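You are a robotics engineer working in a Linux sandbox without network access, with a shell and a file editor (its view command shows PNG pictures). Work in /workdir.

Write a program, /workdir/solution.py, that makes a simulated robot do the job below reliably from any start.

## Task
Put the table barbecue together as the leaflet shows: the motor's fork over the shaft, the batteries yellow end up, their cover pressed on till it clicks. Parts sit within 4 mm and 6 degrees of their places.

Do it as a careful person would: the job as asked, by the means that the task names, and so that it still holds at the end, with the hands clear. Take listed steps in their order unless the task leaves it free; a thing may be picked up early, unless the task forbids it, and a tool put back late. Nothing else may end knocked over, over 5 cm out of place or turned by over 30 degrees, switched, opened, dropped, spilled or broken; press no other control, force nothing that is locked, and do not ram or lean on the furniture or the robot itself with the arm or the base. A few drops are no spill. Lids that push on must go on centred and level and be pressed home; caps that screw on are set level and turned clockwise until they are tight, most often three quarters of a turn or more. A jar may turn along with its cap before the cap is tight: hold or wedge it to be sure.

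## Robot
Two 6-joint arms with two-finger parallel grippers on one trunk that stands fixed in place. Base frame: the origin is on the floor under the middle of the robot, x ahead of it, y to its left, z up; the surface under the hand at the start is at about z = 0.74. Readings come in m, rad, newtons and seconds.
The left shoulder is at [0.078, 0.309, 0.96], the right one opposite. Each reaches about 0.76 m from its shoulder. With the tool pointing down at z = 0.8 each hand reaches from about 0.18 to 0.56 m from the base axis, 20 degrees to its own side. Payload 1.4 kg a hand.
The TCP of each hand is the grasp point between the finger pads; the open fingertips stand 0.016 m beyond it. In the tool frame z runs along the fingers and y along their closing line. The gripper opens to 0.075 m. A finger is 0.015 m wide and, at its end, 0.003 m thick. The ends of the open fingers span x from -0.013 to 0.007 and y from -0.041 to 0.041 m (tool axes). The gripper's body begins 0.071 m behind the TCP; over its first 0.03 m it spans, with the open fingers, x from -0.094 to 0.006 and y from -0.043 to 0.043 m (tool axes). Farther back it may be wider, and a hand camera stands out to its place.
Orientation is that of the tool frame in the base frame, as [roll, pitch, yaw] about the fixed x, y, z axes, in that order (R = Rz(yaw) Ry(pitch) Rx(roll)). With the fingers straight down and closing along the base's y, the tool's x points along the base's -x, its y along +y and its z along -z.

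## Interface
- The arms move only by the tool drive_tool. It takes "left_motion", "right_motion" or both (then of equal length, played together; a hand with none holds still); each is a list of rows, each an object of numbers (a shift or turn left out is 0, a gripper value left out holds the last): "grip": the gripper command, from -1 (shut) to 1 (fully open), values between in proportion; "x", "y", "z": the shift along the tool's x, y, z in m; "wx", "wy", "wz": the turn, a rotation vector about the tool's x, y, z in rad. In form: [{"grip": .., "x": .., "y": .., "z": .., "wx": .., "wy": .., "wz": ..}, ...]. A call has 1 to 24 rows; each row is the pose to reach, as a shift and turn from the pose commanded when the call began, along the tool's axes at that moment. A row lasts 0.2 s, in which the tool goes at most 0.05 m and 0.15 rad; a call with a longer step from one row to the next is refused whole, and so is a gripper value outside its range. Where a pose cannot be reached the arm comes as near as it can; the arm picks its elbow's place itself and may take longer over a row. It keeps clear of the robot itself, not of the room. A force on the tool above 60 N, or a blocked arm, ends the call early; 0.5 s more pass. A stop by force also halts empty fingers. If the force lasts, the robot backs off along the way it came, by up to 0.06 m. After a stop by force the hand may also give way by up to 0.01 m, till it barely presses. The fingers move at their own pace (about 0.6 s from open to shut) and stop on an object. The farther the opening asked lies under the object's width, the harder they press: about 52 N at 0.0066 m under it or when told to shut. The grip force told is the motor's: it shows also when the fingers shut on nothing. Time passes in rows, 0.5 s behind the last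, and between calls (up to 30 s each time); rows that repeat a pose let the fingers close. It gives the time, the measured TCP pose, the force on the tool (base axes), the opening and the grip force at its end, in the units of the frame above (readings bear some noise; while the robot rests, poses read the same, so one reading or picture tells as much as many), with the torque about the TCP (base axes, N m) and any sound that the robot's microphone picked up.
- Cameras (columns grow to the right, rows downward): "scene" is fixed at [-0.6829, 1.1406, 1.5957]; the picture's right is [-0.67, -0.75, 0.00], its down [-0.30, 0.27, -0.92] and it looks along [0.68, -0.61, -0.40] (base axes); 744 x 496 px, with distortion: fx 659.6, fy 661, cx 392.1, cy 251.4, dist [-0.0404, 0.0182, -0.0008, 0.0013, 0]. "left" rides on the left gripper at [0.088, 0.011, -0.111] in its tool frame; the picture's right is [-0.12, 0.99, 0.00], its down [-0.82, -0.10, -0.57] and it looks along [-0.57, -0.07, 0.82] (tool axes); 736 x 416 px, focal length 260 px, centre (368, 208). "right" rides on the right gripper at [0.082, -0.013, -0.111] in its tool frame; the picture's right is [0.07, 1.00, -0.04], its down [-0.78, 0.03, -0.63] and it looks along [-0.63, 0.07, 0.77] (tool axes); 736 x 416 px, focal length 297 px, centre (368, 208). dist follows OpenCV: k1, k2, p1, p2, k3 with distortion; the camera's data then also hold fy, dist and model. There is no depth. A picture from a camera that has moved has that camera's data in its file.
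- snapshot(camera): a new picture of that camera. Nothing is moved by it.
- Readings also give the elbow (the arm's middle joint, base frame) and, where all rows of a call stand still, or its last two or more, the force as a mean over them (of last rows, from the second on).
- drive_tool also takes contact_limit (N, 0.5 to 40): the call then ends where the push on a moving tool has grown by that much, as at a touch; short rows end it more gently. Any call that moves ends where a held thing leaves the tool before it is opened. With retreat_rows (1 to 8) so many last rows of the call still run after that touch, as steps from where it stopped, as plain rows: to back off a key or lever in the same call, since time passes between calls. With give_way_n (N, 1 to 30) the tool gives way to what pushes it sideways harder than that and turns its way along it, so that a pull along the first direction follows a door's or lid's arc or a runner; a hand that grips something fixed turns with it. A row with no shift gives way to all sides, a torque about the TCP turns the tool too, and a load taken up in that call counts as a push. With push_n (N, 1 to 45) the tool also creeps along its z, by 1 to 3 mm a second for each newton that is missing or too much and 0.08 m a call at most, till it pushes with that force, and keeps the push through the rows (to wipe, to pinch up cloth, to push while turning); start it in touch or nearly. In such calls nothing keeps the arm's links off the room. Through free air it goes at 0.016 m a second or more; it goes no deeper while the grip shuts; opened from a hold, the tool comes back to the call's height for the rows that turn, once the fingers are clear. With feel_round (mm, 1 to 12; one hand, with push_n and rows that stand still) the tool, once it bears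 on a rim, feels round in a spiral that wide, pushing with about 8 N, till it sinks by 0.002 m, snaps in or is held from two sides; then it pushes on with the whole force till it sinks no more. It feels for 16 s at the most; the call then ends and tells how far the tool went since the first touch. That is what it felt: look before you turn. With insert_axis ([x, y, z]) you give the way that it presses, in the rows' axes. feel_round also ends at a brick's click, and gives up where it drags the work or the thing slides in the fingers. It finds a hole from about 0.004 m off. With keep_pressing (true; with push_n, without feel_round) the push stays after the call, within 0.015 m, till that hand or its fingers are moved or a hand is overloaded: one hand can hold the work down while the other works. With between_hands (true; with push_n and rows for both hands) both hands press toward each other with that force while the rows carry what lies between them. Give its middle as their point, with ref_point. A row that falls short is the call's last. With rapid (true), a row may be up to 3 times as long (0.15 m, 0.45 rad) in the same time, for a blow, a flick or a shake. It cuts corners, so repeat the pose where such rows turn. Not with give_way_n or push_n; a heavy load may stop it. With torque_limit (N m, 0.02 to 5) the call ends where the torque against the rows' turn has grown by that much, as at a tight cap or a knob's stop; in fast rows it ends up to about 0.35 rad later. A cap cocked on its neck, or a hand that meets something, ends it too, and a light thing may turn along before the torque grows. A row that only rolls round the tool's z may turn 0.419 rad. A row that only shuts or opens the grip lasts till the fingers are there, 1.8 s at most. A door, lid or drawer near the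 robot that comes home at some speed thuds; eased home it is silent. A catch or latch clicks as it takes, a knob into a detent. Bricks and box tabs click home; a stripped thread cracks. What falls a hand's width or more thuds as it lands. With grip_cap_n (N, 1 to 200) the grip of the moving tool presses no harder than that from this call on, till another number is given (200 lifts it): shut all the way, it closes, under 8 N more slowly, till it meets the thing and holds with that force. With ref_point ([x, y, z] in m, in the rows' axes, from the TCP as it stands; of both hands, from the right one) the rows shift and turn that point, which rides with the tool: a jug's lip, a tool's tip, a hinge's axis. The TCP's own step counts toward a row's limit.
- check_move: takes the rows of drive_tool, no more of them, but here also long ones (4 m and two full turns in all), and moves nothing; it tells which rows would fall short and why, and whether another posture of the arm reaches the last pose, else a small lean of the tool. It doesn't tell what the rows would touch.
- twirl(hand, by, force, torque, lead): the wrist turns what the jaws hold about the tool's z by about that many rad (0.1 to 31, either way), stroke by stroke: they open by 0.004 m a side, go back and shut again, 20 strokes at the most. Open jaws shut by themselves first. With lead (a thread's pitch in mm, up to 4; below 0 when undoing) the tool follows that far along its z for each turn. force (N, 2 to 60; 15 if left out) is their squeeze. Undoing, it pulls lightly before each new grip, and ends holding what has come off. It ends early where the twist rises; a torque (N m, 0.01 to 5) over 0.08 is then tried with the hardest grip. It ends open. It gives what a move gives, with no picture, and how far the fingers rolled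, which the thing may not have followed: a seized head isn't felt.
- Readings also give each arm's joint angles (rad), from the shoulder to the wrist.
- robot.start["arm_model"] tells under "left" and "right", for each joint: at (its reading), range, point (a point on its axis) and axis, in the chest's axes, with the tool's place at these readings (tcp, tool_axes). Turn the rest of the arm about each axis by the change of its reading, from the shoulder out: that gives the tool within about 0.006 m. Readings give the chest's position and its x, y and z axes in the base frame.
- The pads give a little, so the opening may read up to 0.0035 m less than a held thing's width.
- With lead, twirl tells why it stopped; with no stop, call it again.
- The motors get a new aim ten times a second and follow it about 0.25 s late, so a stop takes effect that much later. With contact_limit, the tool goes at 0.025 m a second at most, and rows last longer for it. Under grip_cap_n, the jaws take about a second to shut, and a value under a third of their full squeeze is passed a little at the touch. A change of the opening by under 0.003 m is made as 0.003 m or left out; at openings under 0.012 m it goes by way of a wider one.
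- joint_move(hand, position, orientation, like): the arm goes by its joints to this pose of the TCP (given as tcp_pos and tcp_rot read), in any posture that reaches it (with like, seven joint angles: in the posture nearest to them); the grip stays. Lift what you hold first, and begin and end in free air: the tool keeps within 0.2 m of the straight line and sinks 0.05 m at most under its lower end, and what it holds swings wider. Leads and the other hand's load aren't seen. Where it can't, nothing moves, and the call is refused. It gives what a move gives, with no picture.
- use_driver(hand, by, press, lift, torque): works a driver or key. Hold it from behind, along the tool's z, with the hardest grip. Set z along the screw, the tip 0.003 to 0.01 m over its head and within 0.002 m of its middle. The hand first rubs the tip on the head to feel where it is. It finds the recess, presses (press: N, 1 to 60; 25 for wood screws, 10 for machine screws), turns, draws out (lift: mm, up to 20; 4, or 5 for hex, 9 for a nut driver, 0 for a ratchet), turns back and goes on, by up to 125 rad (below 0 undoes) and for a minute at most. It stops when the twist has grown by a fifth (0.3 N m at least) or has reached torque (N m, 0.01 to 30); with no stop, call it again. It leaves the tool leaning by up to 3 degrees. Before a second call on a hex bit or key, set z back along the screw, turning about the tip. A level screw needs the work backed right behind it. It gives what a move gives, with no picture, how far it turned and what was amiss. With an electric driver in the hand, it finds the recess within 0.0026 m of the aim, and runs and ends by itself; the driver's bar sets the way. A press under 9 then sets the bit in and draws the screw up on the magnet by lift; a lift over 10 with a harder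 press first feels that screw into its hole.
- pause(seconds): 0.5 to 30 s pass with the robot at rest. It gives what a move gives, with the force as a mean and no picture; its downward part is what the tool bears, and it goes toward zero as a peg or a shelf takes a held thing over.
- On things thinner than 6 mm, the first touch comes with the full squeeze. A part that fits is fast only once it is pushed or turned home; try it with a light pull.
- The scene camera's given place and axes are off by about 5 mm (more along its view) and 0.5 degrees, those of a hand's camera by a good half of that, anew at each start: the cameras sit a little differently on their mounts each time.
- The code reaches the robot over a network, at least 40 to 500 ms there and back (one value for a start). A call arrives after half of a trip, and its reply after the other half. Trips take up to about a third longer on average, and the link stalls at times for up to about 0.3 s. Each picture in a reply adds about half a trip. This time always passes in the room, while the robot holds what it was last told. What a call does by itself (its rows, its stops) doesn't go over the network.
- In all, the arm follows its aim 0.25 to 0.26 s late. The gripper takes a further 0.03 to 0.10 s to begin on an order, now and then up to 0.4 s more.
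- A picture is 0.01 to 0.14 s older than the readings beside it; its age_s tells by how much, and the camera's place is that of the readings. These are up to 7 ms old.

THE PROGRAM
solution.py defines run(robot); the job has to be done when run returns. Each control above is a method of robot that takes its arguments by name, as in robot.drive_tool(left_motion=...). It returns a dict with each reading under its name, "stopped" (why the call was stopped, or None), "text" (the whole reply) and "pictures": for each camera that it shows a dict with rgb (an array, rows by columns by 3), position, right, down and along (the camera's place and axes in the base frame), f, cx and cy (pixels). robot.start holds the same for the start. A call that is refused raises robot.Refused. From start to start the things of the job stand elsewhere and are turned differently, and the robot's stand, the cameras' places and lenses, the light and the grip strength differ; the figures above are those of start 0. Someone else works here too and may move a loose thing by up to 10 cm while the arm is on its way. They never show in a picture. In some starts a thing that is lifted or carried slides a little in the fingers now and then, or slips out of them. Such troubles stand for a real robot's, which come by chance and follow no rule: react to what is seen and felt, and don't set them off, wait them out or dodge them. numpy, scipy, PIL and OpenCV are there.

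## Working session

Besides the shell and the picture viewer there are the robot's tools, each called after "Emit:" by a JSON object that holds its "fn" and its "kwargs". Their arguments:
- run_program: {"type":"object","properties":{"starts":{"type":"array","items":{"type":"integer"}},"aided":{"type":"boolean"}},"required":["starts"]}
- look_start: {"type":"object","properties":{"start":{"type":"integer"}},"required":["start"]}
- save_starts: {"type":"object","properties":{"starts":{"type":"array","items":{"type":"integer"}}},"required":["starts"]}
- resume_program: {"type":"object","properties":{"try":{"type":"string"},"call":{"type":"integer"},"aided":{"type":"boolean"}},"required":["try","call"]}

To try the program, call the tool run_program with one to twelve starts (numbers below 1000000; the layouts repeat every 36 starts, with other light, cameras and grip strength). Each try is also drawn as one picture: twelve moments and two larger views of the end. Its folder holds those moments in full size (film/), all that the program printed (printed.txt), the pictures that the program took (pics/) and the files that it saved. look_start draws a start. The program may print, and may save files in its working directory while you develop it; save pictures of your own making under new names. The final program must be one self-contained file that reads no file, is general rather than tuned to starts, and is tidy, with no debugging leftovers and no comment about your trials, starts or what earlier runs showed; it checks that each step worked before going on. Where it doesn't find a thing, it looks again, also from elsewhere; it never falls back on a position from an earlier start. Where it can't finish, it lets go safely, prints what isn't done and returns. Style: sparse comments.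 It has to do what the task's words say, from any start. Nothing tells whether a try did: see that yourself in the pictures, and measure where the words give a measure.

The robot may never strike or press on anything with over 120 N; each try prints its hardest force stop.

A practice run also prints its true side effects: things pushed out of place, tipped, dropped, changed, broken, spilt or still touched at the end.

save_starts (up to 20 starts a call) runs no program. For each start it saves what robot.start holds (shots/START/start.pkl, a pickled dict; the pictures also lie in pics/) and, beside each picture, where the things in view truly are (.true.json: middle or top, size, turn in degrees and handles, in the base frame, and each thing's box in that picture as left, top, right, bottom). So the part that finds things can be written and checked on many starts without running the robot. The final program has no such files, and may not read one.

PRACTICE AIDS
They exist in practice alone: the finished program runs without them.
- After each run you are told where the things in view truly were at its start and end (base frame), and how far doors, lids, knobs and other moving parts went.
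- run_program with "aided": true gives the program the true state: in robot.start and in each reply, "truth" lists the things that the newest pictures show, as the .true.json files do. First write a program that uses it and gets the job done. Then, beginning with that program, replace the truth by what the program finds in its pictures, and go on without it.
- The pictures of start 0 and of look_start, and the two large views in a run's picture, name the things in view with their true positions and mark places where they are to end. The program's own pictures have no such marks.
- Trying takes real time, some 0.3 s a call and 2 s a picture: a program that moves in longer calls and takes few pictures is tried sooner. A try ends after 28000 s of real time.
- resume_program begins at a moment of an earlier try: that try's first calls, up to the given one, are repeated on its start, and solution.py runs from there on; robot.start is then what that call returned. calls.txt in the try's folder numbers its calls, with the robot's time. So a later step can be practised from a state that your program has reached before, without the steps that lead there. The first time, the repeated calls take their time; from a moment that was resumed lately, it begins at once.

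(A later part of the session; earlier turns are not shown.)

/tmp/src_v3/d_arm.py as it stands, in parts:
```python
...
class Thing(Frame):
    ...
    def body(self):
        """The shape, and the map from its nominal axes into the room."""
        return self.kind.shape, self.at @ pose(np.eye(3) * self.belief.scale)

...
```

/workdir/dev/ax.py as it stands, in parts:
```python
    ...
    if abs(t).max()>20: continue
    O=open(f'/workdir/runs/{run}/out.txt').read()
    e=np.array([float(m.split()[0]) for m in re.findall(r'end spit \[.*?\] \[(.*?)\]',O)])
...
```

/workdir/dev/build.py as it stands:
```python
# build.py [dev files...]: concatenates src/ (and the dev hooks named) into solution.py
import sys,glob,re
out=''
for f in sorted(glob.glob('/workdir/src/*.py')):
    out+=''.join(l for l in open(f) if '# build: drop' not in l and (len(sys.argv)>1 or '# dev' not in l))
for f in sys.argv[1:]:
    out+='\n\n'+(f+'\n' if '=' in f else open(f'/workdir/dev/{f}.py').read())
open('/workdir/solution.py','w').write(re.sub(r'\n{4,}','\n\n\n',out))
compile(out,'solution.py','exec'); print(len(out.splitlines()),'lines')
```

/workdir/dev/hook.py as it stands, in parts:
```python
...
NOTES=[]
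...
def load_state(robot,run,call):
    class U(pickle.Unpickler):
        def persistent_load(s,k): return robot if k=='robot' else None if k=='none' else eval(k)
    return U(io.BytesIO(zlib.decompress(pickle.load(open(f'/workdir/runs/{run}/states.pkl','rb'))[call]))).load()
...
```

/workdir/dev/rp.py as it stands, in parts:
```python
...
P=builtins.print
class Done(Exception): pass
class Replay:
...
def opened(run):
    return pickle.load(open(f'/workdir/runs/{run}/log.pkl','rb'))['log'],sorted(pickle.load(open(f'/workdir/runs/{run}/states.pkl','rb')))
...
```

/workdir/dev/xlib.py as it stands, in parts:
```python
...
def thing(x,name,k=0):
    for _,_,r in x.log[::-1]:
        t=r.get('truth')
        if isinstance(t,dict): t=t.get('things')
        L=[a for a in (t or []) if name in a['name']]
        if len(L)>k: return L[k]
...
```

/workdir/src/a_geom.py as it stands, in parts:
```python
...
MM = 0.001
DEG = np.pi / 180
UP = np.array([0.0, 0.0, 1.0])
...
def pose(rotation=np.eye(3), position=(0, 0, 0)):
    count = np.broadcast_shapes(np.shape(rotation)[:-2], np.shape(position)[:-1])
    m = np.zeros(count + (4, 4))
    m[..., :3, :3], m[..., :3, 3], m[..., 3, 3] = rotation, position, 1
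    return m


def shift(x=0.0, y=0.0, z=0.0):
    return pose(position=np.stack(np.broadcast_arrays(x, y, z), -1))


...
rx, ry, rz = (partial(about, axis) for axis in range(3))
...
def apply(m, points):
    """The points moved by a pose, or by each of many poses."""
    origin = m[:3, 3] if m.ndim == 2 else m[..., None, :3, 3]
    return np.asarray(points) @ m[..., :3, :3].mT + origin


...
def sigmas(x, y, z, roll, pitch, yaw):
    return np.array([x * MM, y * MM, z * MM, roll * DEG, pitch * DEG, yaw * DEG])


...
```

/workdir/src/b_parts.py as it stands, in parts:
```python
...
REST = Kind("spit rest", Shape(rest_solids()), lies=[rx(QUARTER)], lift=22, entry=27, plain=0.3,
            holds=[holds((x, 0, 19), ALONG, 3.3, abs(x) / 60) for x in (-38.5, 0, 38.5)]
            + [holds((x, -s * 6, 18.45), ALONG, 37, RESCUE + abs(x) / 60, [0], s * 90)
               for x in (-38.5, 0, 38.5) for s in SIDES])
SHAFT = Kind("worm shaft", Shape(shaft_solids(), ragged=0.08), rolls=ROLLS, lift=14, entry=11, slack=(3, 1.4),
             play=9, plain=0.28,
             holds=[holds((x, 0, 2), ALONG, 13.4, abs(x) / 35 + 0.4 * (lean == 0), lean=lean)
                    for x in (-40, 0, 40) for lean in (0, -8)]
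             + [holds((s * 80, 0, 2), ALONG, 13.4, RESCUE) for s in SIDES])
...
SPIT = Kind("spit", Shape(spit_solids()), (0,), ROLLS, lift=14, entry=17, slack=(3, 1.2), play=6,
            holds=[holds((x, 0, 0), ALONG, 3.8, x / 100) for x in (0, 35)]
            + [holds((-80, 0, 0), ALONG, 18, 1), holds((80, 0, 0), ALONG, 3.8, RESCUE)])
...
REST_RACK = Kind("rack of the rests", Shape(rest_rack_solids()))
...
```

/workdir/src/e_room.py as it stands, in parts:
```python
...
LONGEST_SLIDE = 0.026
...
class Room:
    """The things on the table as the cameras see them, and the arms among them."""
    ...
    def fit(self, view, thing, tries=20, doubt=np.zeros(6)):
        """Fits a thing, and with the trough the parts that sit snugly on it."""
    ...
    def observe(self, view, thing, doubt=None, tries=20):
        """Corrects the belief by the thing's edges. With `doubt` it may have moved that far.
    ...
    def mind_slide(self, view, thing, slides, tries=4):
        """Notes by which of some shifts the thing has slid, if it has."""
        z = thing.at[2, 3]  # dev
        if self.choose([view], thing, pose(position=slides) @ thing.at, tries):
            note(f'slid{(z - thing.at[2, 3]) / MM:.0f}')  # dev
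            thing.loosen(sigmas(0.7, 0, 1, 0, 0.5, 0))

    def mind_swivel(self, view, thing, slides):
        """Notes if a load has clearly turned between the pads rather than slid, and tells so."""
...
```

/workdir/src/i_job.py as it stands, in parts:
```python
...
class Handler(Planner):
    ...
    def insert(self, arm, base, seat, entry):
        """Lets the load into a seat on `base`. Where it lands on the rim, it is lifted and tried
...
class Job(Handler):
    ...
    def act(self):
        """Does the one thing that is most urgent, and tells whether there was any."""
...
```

```bash
cd /workdir && cat dev/rp.py dev/hook.py dev/r9.py dev/r0.py dev/rel.py; sed -n 1,140p src/a_geom.py | sed -n '/class Belief/,$p' | head -5; grep -n "class Belief" -A75 src/*.py | cut -d- -f3- | head -110
```

```text
# replay of logged replies into the current build (python dev/build.py hook r0 first)
import sys; sys.path.insert(0,'/workdir')
import solution as S, builtins
from solution import *
P=builtins.print
class Done(Exception): pass
class Replay:
    class Refused(Exception): pass
    def __init__(s,log,i,end): s.log,s.i,s.end=log,i,end
    def __getattr__(s,n):
        def f(**k):
            s.i+=1
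            if s.i>s.end or s.log[s.i][0]!=n: raise Done(f'{s.i} {n}')
            r=dict(s.log[s.i][2])
            if 'refused' in r: raise s.Refused(r['refused'])
            r['pictures']={c:{**p,'rgb':cv2.imdecode(p['rgb'],1)} for c,p in r['pictures'].items()}
            return r
        return f
def opened(run):
    return pickle.load(open(f'/workdir/runs/{run}/log.pkl','rb'))['log'],sorted(pickle.load(open(f'/workdir/runs/{run}/states.pkl','rb')))
def true_of(log,i,thing):
    T=[x for x in log[i][2].get('truth') or [] if x['name'].split()[-1]==thing.kind.name.split()[-1]]
    m=apply(thing.body[1],thing.kind.shape.middle)
    return min(T,key=lambda x:norm(m-x['centre'])) if T else None
# ---- dev hooks: logging
import pickle, time, traceback, builtins
np.set_printoptions(precision=2,suppress=True,linewidth=200)
LOG=[]; FITS=[]; OUT=[]; T0=time.time()
def print(*a,**k): OUT.append(' '.join(str(x) for x in a))
def say(*a): print(*a); builtins.print(*a)
NOTES=[]
def note(a):
    print('NOTE',a,len(LOG))
    if len(a)<3 or a not in NOTES[-1:]: NOTES.append(a)
class Tap:
    def __init__(s,r): s.r=r; s.start=r.start; s.Refused=r.Refused; LOG.append(('start',{},s.slim(r.start))); s.clock=0
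    def slim(s,r):
        r=dict(r); r['pictures']={c:{**p,'rgb':cv2.imencode('.png',p['rgb'])[1]} for c,p in r.get('pictures',{}).items()}; return r
    def __getattr__(s,n):
        def f(**k):
            try: r=getattr(s.r,n)(**k)
            except s.r.Refused as e: print('   REFUSED',n,e); LOG.append((n,k,{'refused':str(e)})); raise
            LOG.append((n,k,s.slim(r))); s.clock=r.get('clock',s.clock)
            odd={a:b for a,b in r.items() if not a.startswith(('left_','right_','chest','left joints','right joints')) and a not in('text','pictures','clock','truth','taken','stopped','stops so far')}
            if odd or r['stopped']: print('   !!',len(LOG)-1,n,str(odd or r['stopped'])[:260])
            return r
        return f
_fit=Room.fit
def fit(s,view,thing,*a,**k):
    t=time.time(); F=_fit(s,view,thing,*a,**k); d=twist_between(thing.at,F.at)/sigmas(1,1,1,1,1,1)
    sl,no=s.expect(view,thing)
    FITS.append(dict(pic=view.id,kind=thing.kind.name,camera=view.camera,guess=thing.at,at=F.at,scale=s.scale,score=F.score,length=F.length,spread=sl@s.belief.spread@sl.T+no,others=[(o.kind.name,o.at) for o in s.things if o is not thing]))
    print(f'     fit {len(FITS)-1} pic {view.id} {thing.kind.name} {F.score:.2f}/{F.length:.0f} d',d.round(1),f'scale {s.scale:.4f}')
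    return F
Room.fit=fit
MASKS={}
def tight(s,arm,g,path):
    G=s.clearance(arm,path,arm.width,s.load_of(arm)); G0=s.clearance(arm,path,arm.width); A=s.gap_between_arms(arm,path)-.02; k=np.minimum(G,A).argmin()
    c,r,tool=arm.balls(path[k],arm.width)
    if arm.held: l=apply(tool,s.load_of(arm)); c=np.r_[c,l]; r=np.r_[r,0*l[:,0]]
    w=min([(s.gap(c,r,[t.body]),t.kind.name) for t in s.things if t is not arm.held]+[(s.gap(c,r,[(TRUNK,np.eye(4))]),'trunk')])
    print(f'  TIGHT {g:.2f} at {k}/{len(path)} all {G[k]*1000:.0f} noload {G0[k]*1000:.0f} arms {A[k]*1000:.0f} {w[1]} {w[0]*1000:.0f}',path[0],path[-1])
Room.tight=tight
_look=Room.look
def look(s,arm=None):
    v=_look(s,arm); v.id=len(LOG)-1; MASKS[v.id]=np.packbits(v.clear); return v
Room.look=look
def finish():
    import re
    say(re.sub(r'(spit:[lr]\d+@-?\d+ ){6}','SP ',' '.join(NOTES)).replace(' is not where it should be',' LOST').replace('[the ','[')[:900],f'{time.time()-T0:.0f}s')
    open('out.txt','w').write('\n'.join(OUT)); pickle.dump(dict(log=LOG,fits=FITS,masks=MASKS),open('log.pkl','wb')); pickle.dump(STATES,open('states.pkl','wb'))
import io,zlib,glob
STATES={}
def dump_state(job):
    G={id(v):k for k,v in globals().items() if isinstance(v,(Kind,Shape)) or isinstance(v,type) and v.__module__==Job.__module__}
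    G.update({id(k):f'LEAFLETS[{i}]' for i,k in enumerate(LEAFLETS)})
    class P(pickle.Pickler):
        def persistent_id(s,o): return 'robot' if o is job.robot else 'none' if isinstance(o,View) else G.get(id(o))
    b=io.BytesIO(); P(b).dump(job); STATES[len(LOG)-1]=zlib.compress(b.getvalue(),1); print('STATE',len(LOG)-1)
def load_state(robot,run,call):
    class U(pickle.Unpickler):
        def persistent_load(s,k): return robot if k=='robot' else None if k=='none' else eval(k)
    return U(io.BytesIO(zlib.decompress(pickle.load(open(f'/workdir/runs/{run}/states.pkl','rb'))[call]))).load()
def dumping(cls,name):
    f=getattr(cls,name)
    def g(s,*a,**k):
        if isinstance(s.robot,Tap): dump_state(s)
        return f(s,*a,**k)
    setattr(cls,name,g)
dumping(Job,'act')
def tru(*names):
    r=[r for _,_,r in LOG if r.get('truth')]
    return ' | '.join(f"{x['name'].split()[-1]} {x['centre']} {x['yaw']:.0f} t{x.get('tilt')}" for x in (r[-1]['truth'] if r else []) if x['name'].split()[-1] in names)
def truths():
    T={}
    for _,_,r in LOG:
        t=r.get('truth') or []
        if isinstance(t,dict): t=t['things']
        N={}
        for a in t: N.setdefault(a['name'].split()[-1],{})[tuple(a['centre'])]=a
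        for n,v in N.items():
            if len(v)>=len(T.get(n,[])): T[n]=list(v.values())
    return T
def from_truth(job,T,wide=sigmas(3,3,.3,.15,.15,2)):
    s=T['trough'][0]['size'][0]/.312; z=T['trough'][0]['foot_top_z'][0]+.002
    job.belief.scale=s; job.table.local[2,3]=z
    P=lambda t,dy=0:pose(rz((t['yaw']+dy)*DEG),(*t['centre'][:2],z))
    job.add(TROUGH,P(T['trough'][0])@shift(-.025*s,-.0225*s),wide)
    for n,k in dict(grate=GRATE,battery=BATTERY,cover=COVER,guard=GUARD).items():
        for t in T.get(n,[]): job.add(k,P(t),wide)
    job.add(MOTOR,P(T['motor'][0])@shift(.0055*s),wide)
    for n,k,dy in (('rest',REST_RACK,0),('shaft',CRADLE,0),('spit',SPIT_RACK,90)):
        M=P(T[n][0],dy); M[:2,3]=np.mean([t['centre'][:2] for t in T[n]],0); M=M@shift(-STOCK[k][0][1][0]*MM*s)
        job.add(k,M,wide)
    if 'leaflet' in T: job.add(LEAFLETS[9],T['leaflet'],wide)
def assign(job):
    job.trough=job.all(TROUGH)[0]; job.parts=[]
    for kind,*_ in STEPS: job.parts.append([t for t in job.all(kind) if t not in job.parts][0])
    job.mark_table()
_act=Job.act; Job.act=lambda s:(len(s.done)<UNTIL or s.shaken) and _act(s)
_run=run
def run(robot):
    try: _run(Tap(robot)); NOTES.append(OUT[-1])
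    except Exception: say(traceback.format_exc()[-700:])
    finish()
# rel.py RUN name [a b]: truth of a part in the trough's axes over time (aided runs)
import sys,pickle,glob; sys.path.insert(0,'/workdir/src')
from b_parts import *
np.set_printoptions(precision=1,suppress=True,linewidth=200)
D=pickle.load(open(sorted(glob.glob(f'/workdir/runs/*{sys.argv[1]}/log.pkl'))[-1],'rb')); last=None
a,b=map(int,sys.argv[3:5]) if len(sys.argv)>3 else (0,10**6)
for i,(_,_,r) in list(enumerate(D['log']))[a:b]:
    N={}
    for x in r.get('truth') or []: N.setdefault(x['name'].split()[-1],[]).append(x)
    if 'trough' not in N: continue
    t=N['trough'][0]; s=t['size'][0]/.312
    M=pose(rz(t['yaw']*DEG),(*t['centre'][:2],t['foot_top_z'][0]+.002))@shift(-.025*s,-.0225*s)
    o=' '.join(f"{apply(inv(M),x['centre'])/s/MM} {wrap(x['yaw']-t['yaw'],180):.0f} t{x['tilt']}" for x in N.get(sys.argv[2],[]) if norm(apply(inv(M),x['centre'])[:2])<.2)
    if o and o!=last: print(i,o); last=o
src/d_arm.py:7:class Belief:
    """One Kalman filter over the kit's size, the arms' faults and all poses."""

    def __init__(self):
        self.spread, self.members = np.zeros((0, 0)), []
        self.scale = 1.0
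        self.span = self.join(self, [0.025])

    def join(self, member, deviations):
        first = len(self.spread)
        self.spread = block_diag(self.spread, np.diag(np.square(deviations)))
        self.members.append(member)
        return slice(first, len(self.spread))

    def correct(self, change):
        self.scale *= 1 + change[0]

    def fade(self, span, share, deviations):
        """Keeps a share of what is known about some states and adds new doubt."""
        self.spread[span] *= share
        self.spread[:, span] *= share
        self.spread[span, span] += np.diag(np.square(deviations))

    def update(self, slope, noise, information, pull):
        shared = self.spread @ slope.T
        gain = shared @ inv(np.eye(6) + information @ (slope @ shared + noise))
        self.spread -= gain @ information @ shared.T
        self.spread = (self.spread + self.spread.T) / 2
        change = gain @ pull
        for member in self.members:
            member.correct(change[member.span])


class Frame:
    """An estimated pose, fixed to a parent frame or to the room."""

    def __init__(self, belief, parent, local, deviations):
        self.belief, self.parent, self.local = belief, parent, local
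        self.span = belief.join(self, deviations)

    @property
    def at(self):
        return self.local if self.parent is None else self.parent.at @ self.local

    def correct(self, change):
        self.local = nudged(self.local, change)

    def slope(self):
        """How the pose in the room follows from the filter's states."""
        slope, axes = np.zeros((6, len(self.belief.spread))), np.eye(3)
        if self.parent is not None:
            axes = self.parent.at[:3, :3]
            slope = lever(axes @ self.local[:3, 3]) @ self.parent.slope()
        slope[:, self.span] += both(axes)
        return slope

    def attach(self, parent, at, deviations):
        self.parent, self.local = parent, inv(parent.at) @ at
        self.belief.fade(self.span, 0, deviations)

    def loosen(self, deviations):
        self.belief.fade(self.span, 1, deviations)


class Thing(Frame):
    def __init__(self, kind, parent, local, deviations):
        super().__init__(parent.belief, parent, local, deviations)
        self.kind, self.fallen, self.pulls, self.tried, self.origins = kind, False, 0, [], []

    @property
    def body(self):
        """The shape, and the map from its nominal axes into the room."""
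        return self.kind.shape, self.at @ pose(np.eye(3) * self.belief.scale)

    def rides_on(self, frame):
        return (frame in (self, self.parent)
```

```bash
cd /workdir && ls runs/*/states.pkl | cut -d/ -f2 | tr '\n' ' '; echo; df -h . | tail -1; cat dev/so4.py; cat dev/v.sh; grep -n "racked spit rest" runs/0[345]*/out.txt | cut -c1-120 | head -40
```

```text
015_start2 016_start2 017_start2 018_start0 018_start5 018_start7 018_start8 019_start1 019_start9 020_start27 020_start29 020_start4 021_start27 022_start1 022_start18 022_start27 022_start6 023_start39 023_start42 023_start44 023_start45 023_start46 023_start47 023_start49 024_start40 024_start42 024_start43 024_start48 024_start49 024_start51 024_start54 024_start55 025_start49 026_start43 027_start0 027_start12 027_start2 027_start21 027_start23 027_start28 027_start34 027_start9 028_start21 028_start23 028_start24 028_start28 028_start29 028_start30 028_start31 028_start32 029_start20 029_start24 029_start27 029_start29 029_start30 029_start34 029_start35 029_start7 030_start29 031_start29 032_start144 032_start145 032_start146 032_start147 032_start148 032_start149 032_start150 032_start152 033_start150 034_start153 034_start154 034_start155 034_start156 034_start157 034_start158 034_start159 034_start160 035_start157 035_start160 035_start161 035_start162 035_start163 035_start166 035_start169 035_start170 036_start164 036_start165 036_start167 036_start168 036_start171 036_start172 036_start173 036_start177 037_start174 037_start175 037_start176 037_start178 037_start179 037_start180 037_start181 037_start187 038_start182 038_start183 038_start184 038_start185 038_start193 038_start212 038_start215 038_start216 039_start186 039_start188 039_start189 039_start190 039_start191 039_start192 039_start194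 039_start195 040_start195 042_start217 042_start218 042_start219 042_start220 042_start303 042_start306 046_start319 047_start222 047_start223 047_start224 047_start319 049_start324 050_start159 050_start324 
/dev/vda        252G   25G   57G  31% /
import sys,glob,pickle; sys.path.insert(0,'/workdir/src'); sys.path.insert(0,'/workdir/dev')
from sf import *
np.set_printoptions(precision=1,suppress=True,linewidth=200)
B={'worm shaft':((-.117,1,(.0025,.0055)),(.117,-1,(.0055,.0025))),'spit':((.119,1,(.0022,.0043)),)}
def rises(v,O,name,at,scale,reach,W=16):
    along=np.arange(-4*reach-W,4*reach+W+1)*MM/4; step=np.sign(np.arange(-W,W+1)); at=at@pose(np.eye(3)*scale); out=[]
    for x,s,radii in B[name]:
        sight=[x,0,0]-apply(inv(at),v.eye); cot=sight[0]/norm(sight[1:])
        line=apply(at,np.outer(x+along+cot*radii[int(cot<0)],[1,0,0]))
        front=line+unit(v.eye-line)*.003
        if v.shows(line).all() and abs(cot)<1.0 and not any(sh.hides(apply(inv(a),v.eye),apply(inv(a),front[::8])).any() for sh,a in O):
            if not hasattr(v,'L'): v.L=v.lab()
            y=cv2.remap(v.L,np.float32([v.project(line)[0]]),None,cv2.INTER_LINEAR)[0,:,2]
            out.append((s*np.correlate(y,step)/W,.09/(sight@sight)))
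    return out,along[W:-W]*1000
SP=[];SH=[]
for f in sorted(glob.glob('/workdir/runs/*/log.pkl')):
    run=f.split('/')[-2]
    if int(run[:3])<32 or int(run[:3]) in(33,40,44): continue
    D=pickle.load(open(f,'rb'))
    by={x['pic']:x for x in D['fits'] if x['kind']=='rack of the spits' and x['score']>0.45 and x['pic']<60}
    V=[(F,*view_of(D,F)) for F in by.values()]
    for y in SLOTS if V else []:
        R=[]
        for F,v,O in V:
            r,al=rises(v,[],'spit',F['at']@shift(*np.multiply((-37.9,y,23.5),MM*F['scale'])),F['scale'],24); R+=r
        SP.append((al[sum(a*b for a,b in R).argmax()] if R else np.nan,run))
    by={x['pic']:x for x in D['fits'] if x['kind']=='trough' and x['score']>0.45}
    for i,F in by.items():
        N={}
        for x in D['log'][i][2].get('truth') or []: N.setdefault(x['name'].split()[-1],[]).append(x)
        if 'trough' not in N or 'shaft' not in N: continue
        t=N['trough'][0]; s=t['size'][0]/.312
        M=pose(rz(t['yaw']*DEG),(*t['centre'][:2],t['foot_top_z'][0]+.002))@shift(-.025*s,-.0225*s)
        c=apply(inv(M),N['shaft'][0]['centre'])/s/MM
        if abs(c[1]-96.6)>4 or abs(c[2]-111)>3: continue
        if any(n in('spit','motor') and norm((a-F['at'])[:2,3])<.2 and a[2,3]>F['at'][2,3]+.05 for n,a in F['others']): continue
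        v,O=view_of(D,F); O=[o for o in O if o[0] is not SHAFT.shape]+[(TROUGH.shape,F['at']@pose(np.eye(3)*F['scale']))]
        R,al=rises(v,O,'worm shaft',F['at']@shift(*np.multiply((0,96.6,110.6),MM*F['scale'])),F['scale'],12)
        if R: r=sum(a*b for a,b in R)/sum(b for a,b in R); SH.append((run[9:],i,al[r.argmax()],round(c[0],1),round(r.max())))
e=np.array([a for a,_ in SP]); print('spits',len(e),'none',np.isnan(e).sum(),'pct',np.nanpercentile(e,[0,1,5,50,95,99,100]))
print(len(SH),' '.join(f'{a}/{b}:{c:.1f}({d},{e})' for a,b,c,d,e in SH[:70]))
#!/bin/bash
# v.sh RUN from-pattern nlines : folded log from a pattern on
awk -v P="$2" 'index($0,P){s=1} s' /workdir/runs/$1/out.txt | awk '/^ +fit/{k=$4 $5; sub(/ scale.*/,""); gsub(/ +/," "); if(k!=last&&p)print p; p=$0;last=k;next} /slide/{next} {if(p)print p; p=""; gsub(/ +/," "); print substr($0,1,'${W:-130}')}' | grep -v "${X:-^$}" | head -n ${3:-30}
runs/032_start144/out.txt:433:  racked spit rest [-0.39 21.19 31.79]
runs/032_start144/out.txt:513:  racked spit rest [ -1.78 -21.19  31.79]
runs/032_start145/out.txt:656:  racked spit rest [-0.12 21.2  31.8 ]
runs/032_start145/out.txt:723:  racked spit rest [  0.14 -21.2   31.8 ]
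runs/032_start146/out.txt:668:  racked spit rest [ 0.48 21.2  31.8 ]
runs/032_start146/out.txt:748:  racked spit rest [  0.42 -21.2   31.8 ]
runs/032_start147/out.txt:591:  racked spit rest [-0.06 21.19 31.78]
runs/032_start147/out.txt:671:  racked spit rest [  0.08 -21.19  31.78]
runs/032_start148/out.txt:761:  racked spit rest [ 0.15 21.2  31.8 ]
runs/032_start148/out.txt:854:  racked spit rest [  0.34 -21.2   31.8 ]
runs/032_start149/out.txt:605:  racked spit rest [-0.19 21.21 31.81]
runs/032_start149/out.txt:698:  racked spit rest [ -0.07 -21.21  31.81]
runs/032_start150/out.txt:750:  racked spit rest [ 0.16 21.19 31.78]
runs/032_start150/out.txt:830:  racked spit rest [  0.06 -21.19  31.78]
runs/032_start152/out.txt:657:  racked spit rest [-0.58 21.21 31.81]
runs/032_start152/out.txt:724:  racked spit rest [ -0.22 -21.21  31.81]
runs/034_start153/out.txt:587:  racked spit rest [ 0.51 21.18 31.78]
runs/034_start153/out.txt:667:  racked spit rest [  0.45 -21.18  31.78]
runs/034_start154/out.txt:589:  racked spit rest [-0.01 21.19 31.79]
runs/034_start154/out.txt:669:  racked spit rest [ -0.04 -21.19  31.79]
runs/034_start155/out.txt:749:  racked spit rest [-0.2 21.2 31.8]
runs/034_start155/out.txt:829:  racked spit rest [ -0.16 -21.2   31.8 ]
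runs/034_start156/out.txt:657:  racked spit rest [ 0.02 21.19 31.78]
runs/034_start156/out.txt:724:  racked spit rest [  0.03 -21.19  31.78]
runs/034_start157/out.txt:589:  racked spit rest [-0.04 21.19 31.79]
runs/034_start157/out.txt:669:  racked spit rest [  0.09 -21.19  31.79]
runs/034_start158/out.txt:656:  racked spit rest [ 0.21 21.19 31.79]
runs/034_start158/out.txt:723:  racked spit rest [  1.51 -21.19  31.79]
runs/034_start159/out.txt:668:  racked spit rest [-2.08 21.25 31.88]
runs/034_start159/out.txt:748:  racked spit rest [ -3.89 -21.25  31.88]
runs/034_start160/out.txt:764:  racked spit rest [ 0.1  21.21 31.81]
runs/034_start160/out.txt:857:  racked spit rest [ -0.02 -21.21  31.81]
runs/035_start157/out.txt:589:  racked spit rest [-0.44 21.19 31.78]
runs/035_start157/out.txt:669:  racked spit rest [ -0.2  -21.19  31.78]
runs/035_start160/out.txt:750:  racked spit rest [ 0.15 21.2  31.8 ]
runs/035_start160/out.txt:830:  racked spit rest [  0.38 -21.2   31.8 ]
runs/035_start161/out.txt:656:  racked spit rest [ 0.31 21.18 31.76]
runs/035_start161/out.txt:723:  racked spit rest [ -0.2  -21.18  31.76]
runs/035_start162/out.txt:616:  racked spit rest [ 0.49 21.21 31.81]
runs/035_start162/out.txt:722:  racked spit rest [  0.02 -21.21  31.81]
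```

```bash
cd /workdir && sed -n '/^class Thing/,$p' src/d_arm.py | sed -n '12,400p'
```

```text
        return (frame in (self, self.parent)
                or isinstance(self.parent, Thing) and self.parent.rides_on(frame))


# ---------------------------------------------------------------- the arms

LIMITS = np.array([[-2.5, -1.535, -1.33, -3.106, -1.535, -2.059],
                   [2.5, 2.059, 1.483, -0.035, 1.535, 2.059]])
INNER_LIMITS = LIMITS + [[0.05, 0.05, 0.2, 0.05, 0.05, 0.03], [-0.03] * 6]
SHOULDER, UPPER_ARM = np.array([0.02, 0, 0]), np.array([0, 0, 0.264])
FOREARM, WRIST = np.array([0.245, 0, 0.06]), np.array([0, 0, -0.074])
HAND = np.array([0.044, 0, 0.1663])
WIDEST = 0.075
PAD = 0.0075  # from the TCP to the middle of the pads' ends

# Joint offsets and gains, sag, the foot's shift and tilt, the tool's, and a rest that drifts.
DRIFT = sigmas(0.7, 0.7, 0.8, 0.15, 0.15, 0.15)
FAULTS = np.r_[0.02, 0.015, 0.02, 0.03, 0.03, 0.03, [0.005] * 6, 0.002, 0.003, 0.012, 0.012,
               0.007, 0.007, 0.004, 0.01, 0.01, 0.001, 0.001, 0.001, 0.005, 0.005, DRIFT]


def finger_sections():
    """Rings of corners along a finger, with its pad at y = 0."""
    rings = []
    for z, thick in ((15, 2.6), (-14.5, 6.3), (-52.6, 19.4), (-66, 19.4)):
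        near, far = 6.3 + 0.067 * (15 - z), -7.3 - 0.667 * (15 - z)
        rings.append([(near, 0, z), (near, thick, z), (far, thick, z), (far, 0, z)])
    return np.array(rings)


def gripper_shape(width):
    body = box(-94, 8, -56, 56, -100, -63).corners
    solids = [Solid(body[:4], body[4:], np.zeros((0, 2, 4)))]
    for side in SIDES:
        rings = (finger_sections() + [0, width / MM / 2, 0]) * [1, side, 1]
        tip = [(rings[0, 0], rings[0, 3]), (rings[0, 0], rings[0, 1])]
        for k, (a, b) in enumerate(zip(rings, rings[1:])):
            edges = ([(a[1], b[1]), (a[3], b[3])] + tip)[:4 - 2 * k]
            solids.append(Solid(a, b, with_radius(np.reshape(edges, (-1, 2, 3)))))
    return Shape(solids, step=1.5)


def finger_balls():
    rings, balls = finger_sections()[::-1], []
    for z in (14, 8, 2, -5, -13, -22, -32, -43, -55):
        near, far, thick = (np.interp(z, rings[:, 0, 2], values)
                            for values in (rings[:, 0, 0], rings[:, 2, 0], rings[:, 1, 1]))
        count = round((near - far) / (thick + 3))
        balls += [(x, thick / 2, z, thick / 2)
                  for x in np.linspace(far + thick / 2, near - thick / 2, max(count, 3))]
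    return np.array(balls + [(-68, 9, -58, 10), (-86, 9, -64, 10)]) * MM


FINGER_BALLS = finger_balls()
HAND_BALLS = MM * np.array(
    [(x, y, -79, 18) for x in (-8, -32, -56, -80) for y in (-30, 0, 30)]
    + [(-44, 0, z, 35) for z in (-115, -155, -195)] + [(-85, 0, -112, 22)]
    + [(x, 0, -121, 9) for x in (5, 28, 50, 72)])


def camera_pose(picture):
    u, _, v = np.linalg.svd(np.c_[picture["right"], picture["down"], picture["along"]])
    return pose(u @ v, picture["position"])


class Arm:
    """One arm. `reading` and `command` are in the robot's own terms, `at` is the true pose.
    The reading is set back while an earlier picture is studied; `posture` is always the present one."""

    def __init__(self, robot, belief, side):
        self.robot, self.belief, self.side = robot, belief, side
        self.foot = np.array([0.06, 0.3 if side == "left" else -0.3, 0.96])
        self.faults = np.zeros(len(FAULTS))
        self.span = belief.join(self, FAULTS)
        self.angles, self.droop, self.miss = np.zeros((3, 6))
        self.held, self.held_at, self.held_width, self.alarms, self.clicked = None, None, 0, 0, False
        self.note(robot.start)
        self.command = self.aim = self.reading
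        self.in_step, self.finger_views = False, 0
        picture = robot.start["pictures"].get(side) or robot.snapshot(camera=side)["pictures"][side]
        self.mount = inv(self.reading) @ camera_pose(picture)
        self.camera = Frame(belief, self, self.mount, sigmas(3, 3, 3.5, 0.3, 0.3, 0.3))

    # kinematics

    def joints_for(self, readings):
        """Joint angles for tool poses, and how much room is left to the nearest limit."""
        wrist = readings[..., :3, 3] - readings[..., :3, :3] @ HAND - self.foot
        swing = np.arctan2(wrist[..., 1], wrist[..., 0])
        m = rz(-swing) @ readings[..., :3, :3] @ DOWN
        tip = np.arctan2(m[..., 0, 2], m[..., 2, 2])
        out = np.hypot(wrist[..., 0], wrist[..., 1]) - SHOULDER[0] - WRIST[2] * np.sin(tip)
        up = wrist[..., 2] - WRIST[2] * np.cos(tip)
        a, b, span = norm(UPPER_ARM), norm(FOREARM), np.hypot(out, up)
        bend = np.arccos(np.clip((span ** 2 - a * a - b * b) / (2 * a * b), -1, 1))
        lean = np.arctan2(out, up) - np.arctan2(b * np.sin(bend), a + b * np.cos(bend))
        elbow = bend - np.arctan2(FOREARM[0], FOREARM[2])
        angles = np.stack([swing, lean, elbow, tip - lean - elbow,
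                           -np.arcsin(m[..., 1, 2].clip(-1, 1)),
                           np.arctan2(m[..., 1, 0], m[..., 1, 1])], -1)
        spare = np.minimum(angles - LIMITS[0], LIMITS[1] - angles).min(-1)
        return angles, np.minimum(spare, 7 * (a + b - span))

    def links(self, angles):
        """The places of shoulder, elbow and both wrist joints, the joints' axes and the tool."""
        swing, tips = rz(angles[..., 0]), np.cumsum(angles[..., 1:4], -1)
        frames = [swing] + [swing @ ry(tips[..., k]) for k in range(3)]
        steps = [m @ link for m, link in zip(frames, (SHOULDER, UPPER_ARM, FOREARM, WRIST))]
        places = self.foot + np.cumsum(np.stack(steps, -2), -2)
        tool = frames[3] @ rx(angles[..., 4]) @ rz(angles[..., 5]) @ DOWN
        axes = np.stack([swing[..., 2]] + [swing[..., 1]] * 3 + [frames[3][..., 0], -tool[..., 2]], -2)
        return places, axes, pose(tool, places[..., 3, :] + tool @ HAND)

    def sensitivity(self, angles):
        """The twist of the tool for one unit of each fault."""
        places, axes, tool = self.links(angles)
        foot = np.broadcast_to(self.foot, places[..., :1, :].shape)
        pivots = np.concatenate([foot, places, places[..., 3:, :]], -2)
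        tcp, own = tool[..., None, :3, 3], tool[..., :3, :3].mT
        room = np.broadcast_to(np.eye(3), own.shape)

        def turning(axis, pivot):
            return np.concatenate([np.cross(axis, tcp - pivot), axis], -1)

        def sliding(axis):
            return np.concatenate([axis, 0 * axis], -1)

        masses = np.concatenate([(places[..., :2, :] + places[..., 1:3, :]) / 2, places[..., 3:, :],
                                 apply(tool, [[-0.044, 0, -0.11]])], -2)
        weights = np.triu(np.tile([11.8, 8.8, 7.8, 6.9], (4, 1)))
        moments = weights @ masses - weights.sum(1)[:, None] * places
        torques = (np.cross(UP, moments) * axes[..., 1:5, :]).sum(-1, keepdims=True)
        joints = turning(axes, pivots)
        return np.concatenate([joints, joints * angles[..., None], joints[..., 1:5, :] * torques,
                               sliding(room), turning(room[..., :2, :], foot),
                               sliding(own), turning(own[..., :2, :], tcp),
                               sliding(room), turning(room, tcp)], -2).mT

    def reading_for(self, tools):
        readings = tools
        for _ in range(3):
            readings = nudged(tools, -self.sensitivity(self.joints_for(readings)[0]) @ self.faults)
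        return readings

    def solve(self, tools):
        return self.joints_for(self.reading_for(tools))

    def hand_balls(self, width):
        """Balls that fill the hand, as rows of x, y, z and a radius in the tool's axes."""
        finger = FINGER_BALLS + [0, width / 2, 0, 0]
        camera = [[*apply(self.mount, [x, 0, -0.012]), 0.0135] for x in (-0.014, 0, 0.014)]
        return np.r_[finger, finger * [1, -1, 1, 1], HAND_BALLS, camera]

    def balls(self, angles, width):
        """Centres and radii of the balls of hand and forearm, and the true tool pose."""
        places, axes, tool = self.links(angles)
        tool, hand = nudged(tool, self.sensitivity(angles) @ self.faults), self.hand_balls(width)
        shares = np.linspace(0, 1, 6)[:, None]
        forearm = places[..., 1:2, :] * (1 - shares) + places[..., 2:3, :] * shares
        drive = places[..., 3:, :] + 0.07 * axes[..., 4:5, :]
        return (np.concatenate([apply(tool, hand[:, :3]), drive, forearm], -2),
                np.r_[hand[:, 3], [0.045] * 7], tool)

    # as a member of the filter

    @property
    def at(self):
        return nudged(self.reading, self.effects @ self.faults)

    def correct(self, change):
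        self.faults = self.faults + change

    def slope(self):
        slope = np.zeros((6, len(self.belief.spread)))
        slope[:, self.span] = self.effects
        return slope

    def stand_at(self, reading):
        angles = self.joints_for(reading)[0]
        kept = np.exp(-norm(angles - self.angles) / 0.8)
        self.belief.fade(slice(self.span.stop - 6, self.span.stop), kept,
                         DRIFT * np.sqrt(1 - kept ** 2))
        self.faults[-6:] *= kept
        self.reading, self.angles, self.effects = reading, angles, self.sensitivity(angles)

    # motion

    def note(self, reply):
        self.reply = reply
        axes = Rotation.from_euler("xyz", reply[f"{self.side}_tcp_rot"]).as_matrix()
        self.stand_at(pose(axes, reply[f"{self.side}_tcp_pos"]))
        self.posture, self.width = self.angles, reply[f"{self.side}_gripper_width"]
        self.force = np.array(reply[f"{self.side}_contact_force"])  # dev
        self.clicked |= any(sound in str(reply.get("heard")) for sound in ("snap", "click"))

    def hold(self, thing):
        self.held, self.held_width, self.alarms, self.clicked = thing, self.width, 0, False

    @property
    def slide(self):
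        """How much lower the load is thought to hang than when it was gripped."""
        return (self.at @ self.held_at)[2, 3] - self.held.at[2, 3]

    def drive(self, readings, opening=None):
        """Runs through poses, one a row."""
        for first in range(0, len(readings), 24):
            goals = np.asarray(readings[first:first + 24])
            rows = [dict(zip(("x", "y", "z", "wx", "wy", "wz"), row))
                    for row in twist_between(np.eye(4), inv(self.command) @ goals).tolist()]
            if opening is not None:
                rows[0]["grip"] = float(np.clip(2 * opening / WIDEST - 1, -1, 1))
            self.note(self.robot.drive_tool(**{f"{self.side}_motion": rows}))
            self.command = goals[-1]
            stopped = self.reply["stopped"] or "out of reach" in self.reply["text"]
            if stopped:
                self.command, self.in_step = self.reading, False
            if self.held and self.width < 0.4 * self.held_width:
                raise Lost(self.held)
            if stopped:
                raise Trouble(f"the {self.side} arm was stopped")

    def move(self, tool, step=0.012):
        """Goes straight to a true pose, and notes by how much it has missed it."""
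        self.aim, wanted = tool, self.reading_for(tool)
        way = twist_between(self.command, nudged(wanted, -self.droop))
        count = int(max(norm(way[:3]) / step, norm(way[3:]) / 0.08)) + 1
        shares = np.r_[np.arange(1, count), count - 0.25, count] / count
        self.drive(nudged(self.command, shares[:, None] * way))
        self.miss = twist_between(wanted, self.reading)

    def trim(self):
        """Lets later moves make up for the last miss, as far as it is more than mere scatter."""
        size = norm(self.miss[:3])
        self.droop = self.droop + self.miss * (0.3 + 0.55 * size ** 2 / (size ** 2 + 0.0015 ** 2))
        self.miss = np.zeros(6)

    def follow(self, path, pace):
        """Goes along a path of joint angles, starting and ending gently."""
        path, self.droop = np.r_[[self.joints_for(self.command)[0]], path[1:]], np.zeros(6)
        tools = self.links(path)[2]
        steps = twist_between(tools[:-1], tools[1:])
        rows = np.maximum(norm(steps[:, :3], axis=1) / 0.05, norm(steps[:, 3:], axis=1) / 0.15)
        done = np.r_[0, np.cumsum(rows + 1e-6)]
        count = int(done[-1] / pace) + 4
        speeds = np.minimum(np.minimum(np.arange(count) + 1, count - np.arange(count)) / 3, 1)
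        wanted = np.cumsum(speeds) / speeds.sum() * done[-1]
        angles = np.stack([np.interp(wanted, done, joint) for joint in path.T], -1)
        self.drive(self.links(angles)[2])
        self.miss = twist_between(self.command, self.reading)

    def fall_in_step(self):
        """After a stop the commanded pose is not known exactly; a joint move sets it anew."""
        try:
            self.note(self.robot.joint_move(
                hand=self.side, position=self.command[:3, 3].tolist(),
                orientation=Rotation.from_matrix(self.command[:3, :3]).as_euler("xyz").tolist(),
                like=self.reply[f"{self.side}_joint angles"]))
            self.in_step = True
        except self.robot.Refused:
            self.command = self.reading
        self.miss = twist_between(self.command, self.reading)

    def push(self, force):
        self.note(self.robot.drive_tool(**{f"{self.side}_motion": [{}] * 8}, push_n=force))
        self.command, self.in_step = self.reading, False

    def jaws(self, opening):
        self.drive([self.command] * 2, opening)
```

```bash
cd /workdir && python dev/build.py hook r0 && cat > dev/rr.py <<'EOF'
# rr.py VARIANT RUNS: replays the carrying of the rests, error of the belief at each watch
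import sys; sys.path.insert(0,'/workdir/dev')
from rp import *
import re
var=sys.argv[1]
exec(open('/workdir/dev/rrv.py').read())
def err(job,thing,log,i):
    N={}
    for x in log[i][2].get('truth') or []: N.setdefault(x['name'].split()[-1],[]).append(x)
    if 'trough' not in N or 'rest' not in N: return None
    t=N['trough'][0]; s=t['size'][0]/.312
    M=pose(rz(t['yaw']*DEG),(*t['centre'][:2],t['foot_top_z'][0]+.002))@shift(-.025*s,-.0225*s)
    b=apply(inv(job.trough.at)@thing.body[1],thing.kind.shape.middle)/job.scale
    return min([(b-apply(inv(M),x['centre'])/s)/MM for x in N['rest']],key=norm)
_watch=Job.watch
def watch(s,arm,base=None):
    _watch(s,arm,base)
    if base is not None: E.append(err(s,arm.held,s.robot.log,s.robot.i))
Job.watch=watch
def lower(*a): raise Done('lower')
Job.lower=lower
for run in sys.argv[2:]:
    log,states=opened(run); txt=open(f'/workdir/runs/{run}/out.txt').read()
    for m in list(re.finditer(r'NOTE rest:([lr])(\d+)@(-?\d+) (\d+)',txt))[:2]:
        k=max(s for s in states if s<int(m[4])); E=[]; NOTES.clear()
        try:
            job=load_state(Replay(log,k,k+200),run,k)
            for a,v in dict(recentred=[],arrived=False).items():
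                if not hasattr(job,a): setattr(job,a,v)
            for a in job.arms:
                if not hasattr(a,'posture'): a.posture=a.angles
            for _ in range(2): job.act()
            why='?'
        except (Done,Trouble) as e: why=str(e)
        except Exception as e: why='EXC '+repr(e)[:50]
        P(run[4:].replace('start',''),m[1],m[3],k,'' if why=='lower' else why,*[e.round(1) for e in E[-1:] if e is not None],*NOTES[1:],flush=True)
EOF
cat > dev/rrv.py <<'EOF'
if 'B' in var:
    def track_load(self, view, thing, carried=True):
        doubt = sigmas(2, 0.2, 2, 0.3, 0.16 / thing.kind.shape.extent, 0.3)
        if carried and self.fit(view, thing).length > 50:
            slides = np.outer(thing.parent.slide - np.arange(0, LONGEST_SLIDE, 0.0014), UP)
            if not self.mind_swivel(view, thing, slides) and thing.kind is not SHAFT:
                self.mind_slide(view, thing, slides)
        before, is_rod = thing.local, thing.kind in (SHAFT, SPIT, REST)
        self.observe(view, thing, doubt if carried and not is_rod else None)
        thing.local = thing.local @ shift((inv(thing.local) @ before)[0, 3] * is_rod)
    Room.track_load=track_load
if 'C' in var:
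    _track=Room.track
    def track(self, view, thing):
        before=thing.local
        r=_track(self,view,thing)
        if thing.kind is REST and getattr(thing.parent,'kind',0) is REST_RACK: thing.local = thing.local @ shift((inv(thing.local) @ before)[0, 3])
        return r
    Room.track=track
EOF
export OMP_NUM_THREADS=1 OPENBLAS_NUM_THREADS=1
R="050_start324 050_start159 047_start222 047_start223 047_start224 047_start319 042_start217 042_start218 042_start219 042_start220 042_start303 042_start306 039_start186 039_start188 039_start189 039_start190 039_start191 039_start192 039_start194"
(time python -u dev/rr.py A $R > /tmp/rrA.txt 2>&1) 2>&1 | grep real & python -u dev/rr.py BC $R > /tmp/rrB.txt 2>&1; wait; paste /tmp/rrA.txt <(cut -d' ' -f5- /tmp/rrB.txt) | column -t -s$'\t' | cut -c1-150
```

```text
2843 lines
real	1m32.503sbash: column: command not found
```

```bash
cd /workdir && paste /tmp/rrA.txt <(cut -d' ' -f5- /tmp/rrB.txt) | tr -s ' ' | cut -c1-150
```

```text
324 r 20 167 [0. 0.5 5.3]	 [-0.9 0.5 5.3]
324 r 40 218 [10.1 -1. -3. ] slid6	 [ 3.3 -0.8 2.7]
159 r 10 153 [ 0.7 0.6 -0.6]	 [ 0.7 0.6 -0.6]
159 r 20 183 the spit rest is not where it should be	the spit rest is not where it should be
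222 r 20 139 [-0.3 1. -0.7]	 [ 0. 1. -0.7]
222 r 30 171 [-1.7 -0.7 0.6]	 [-0.1 -0.6 0.7]
223 r 10 148 [ 0.4 -0.1 -0.7]	 [ 0.3 -0.1 -0.7]
223 r 30 178 [-0.4 0.5 -0.1]	 [ 0.1 0.5 -0.2]
224 r 20 148 [ 0.4 1.3 -0.1] slid1	 [ 0.5 1.4 -0. ]
224 r 40 183 [-2.5 0.6 0.3]	 [-2. 0.6 0.2]
319 r 20 148 [ 0.2 0.3 -1.5]	 [-0.1 0.3 -1.5]
319 r 0 178 [-0.8 -0.7 -0.4]	 [-0.6 -0.7 -0.5]
217 r 10 99 [-0.1 1.2 -0.9]	 [-0.5 1.1 -0.9]
217 r 30 129 [ 1. 0.7 -1.6]	 [ 1.5 0.7 -1.6]
218 r 20 174 [ 0.3 0.6 -1.8]	 [ 0.1 1. -1.8]
218 r 40 211 [ 0.5 1.1 -0.5] slid4	 [-0.1 1.1 -0.6] slid4
219 r 20 162 [ 0.8 -0.3 -1.8]	 [-0.2 -0.3 -1.7]
219 r 47 193 [0.5 0.2 0.2]	 [-0.9 0.3 0.8]
220 r 20 192 [ 0.7 1.5 -1.1]	 [-0.2 1.4 -1. ]
220 r 10 230 [ 0.3 -0.2 -0.6]	 [ 0.5 -0.2 -0.6]
303 r 10 155 [ 1.2 -0.3 0.4]	 [ 1. -0.2 0.1]
303 r 20 185 [-4.3 1.4 1.8]	 [-6.5 1.7 2.7]
306 r 47 219 [-0.1 -0.3 -0.2]	 [-0.1 -0.3 -0.2]
306 r 56 250 the spit rest is not where it should be	the spit rest is not where it should be
186 r 20 149 [ 0.2 0.3 -0.5]	 [-0.4 0.4 -0.4]
186 r 30 187 [-2.2 0.3 -0.1] slid3	201 snapshot
188 r 10 155 [ 0.8 0.5 -0.8]	 [ 0.2 0.5 -0.6]
188 r 40 185 [-0.8 0.2 1.1]	 [-1.6 0.2 1.2]
189 r 10 148 [-0.3 0.5 -0.7] slid1	 [-0.9 0.5 -0.5] slid1
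189 r 20 179 [0.7 0.7 0.3]	 [0.5 0.7 0.3]
190 r 30 98 [ 0.9 0.6 -1.9] slid10	 [ 1.3 0.6 -2. ] slid10
190 r 20 138 [1.7 0.8 0.4] slid14 slid-11	 [0.9 0.5 0.6] slid10 slid-9
191 r 10 171 [ 0.5 -0.4 -1.1]	 [-0.1 -0.4 -1.2]
191 r 30 201 [-0.8 0.2 -1. ]	 [-1.2 0.2 -1. ]
192 r 10 143 [-1.1 0.5 -2. ]	 [-1.3 0.5 -1.9]
192 r 10 172 [-0.6 -0.2 0.3]	 [-1. -0.1 0.2]
194 r 10 142 [-0.3 0.2 -1.5]	 [-0.2 0.2 -1.5]
194 r 20 177 [ 1.4 -0.4 -0.8]	 [ 0.8 -0.4 -0.8]
```

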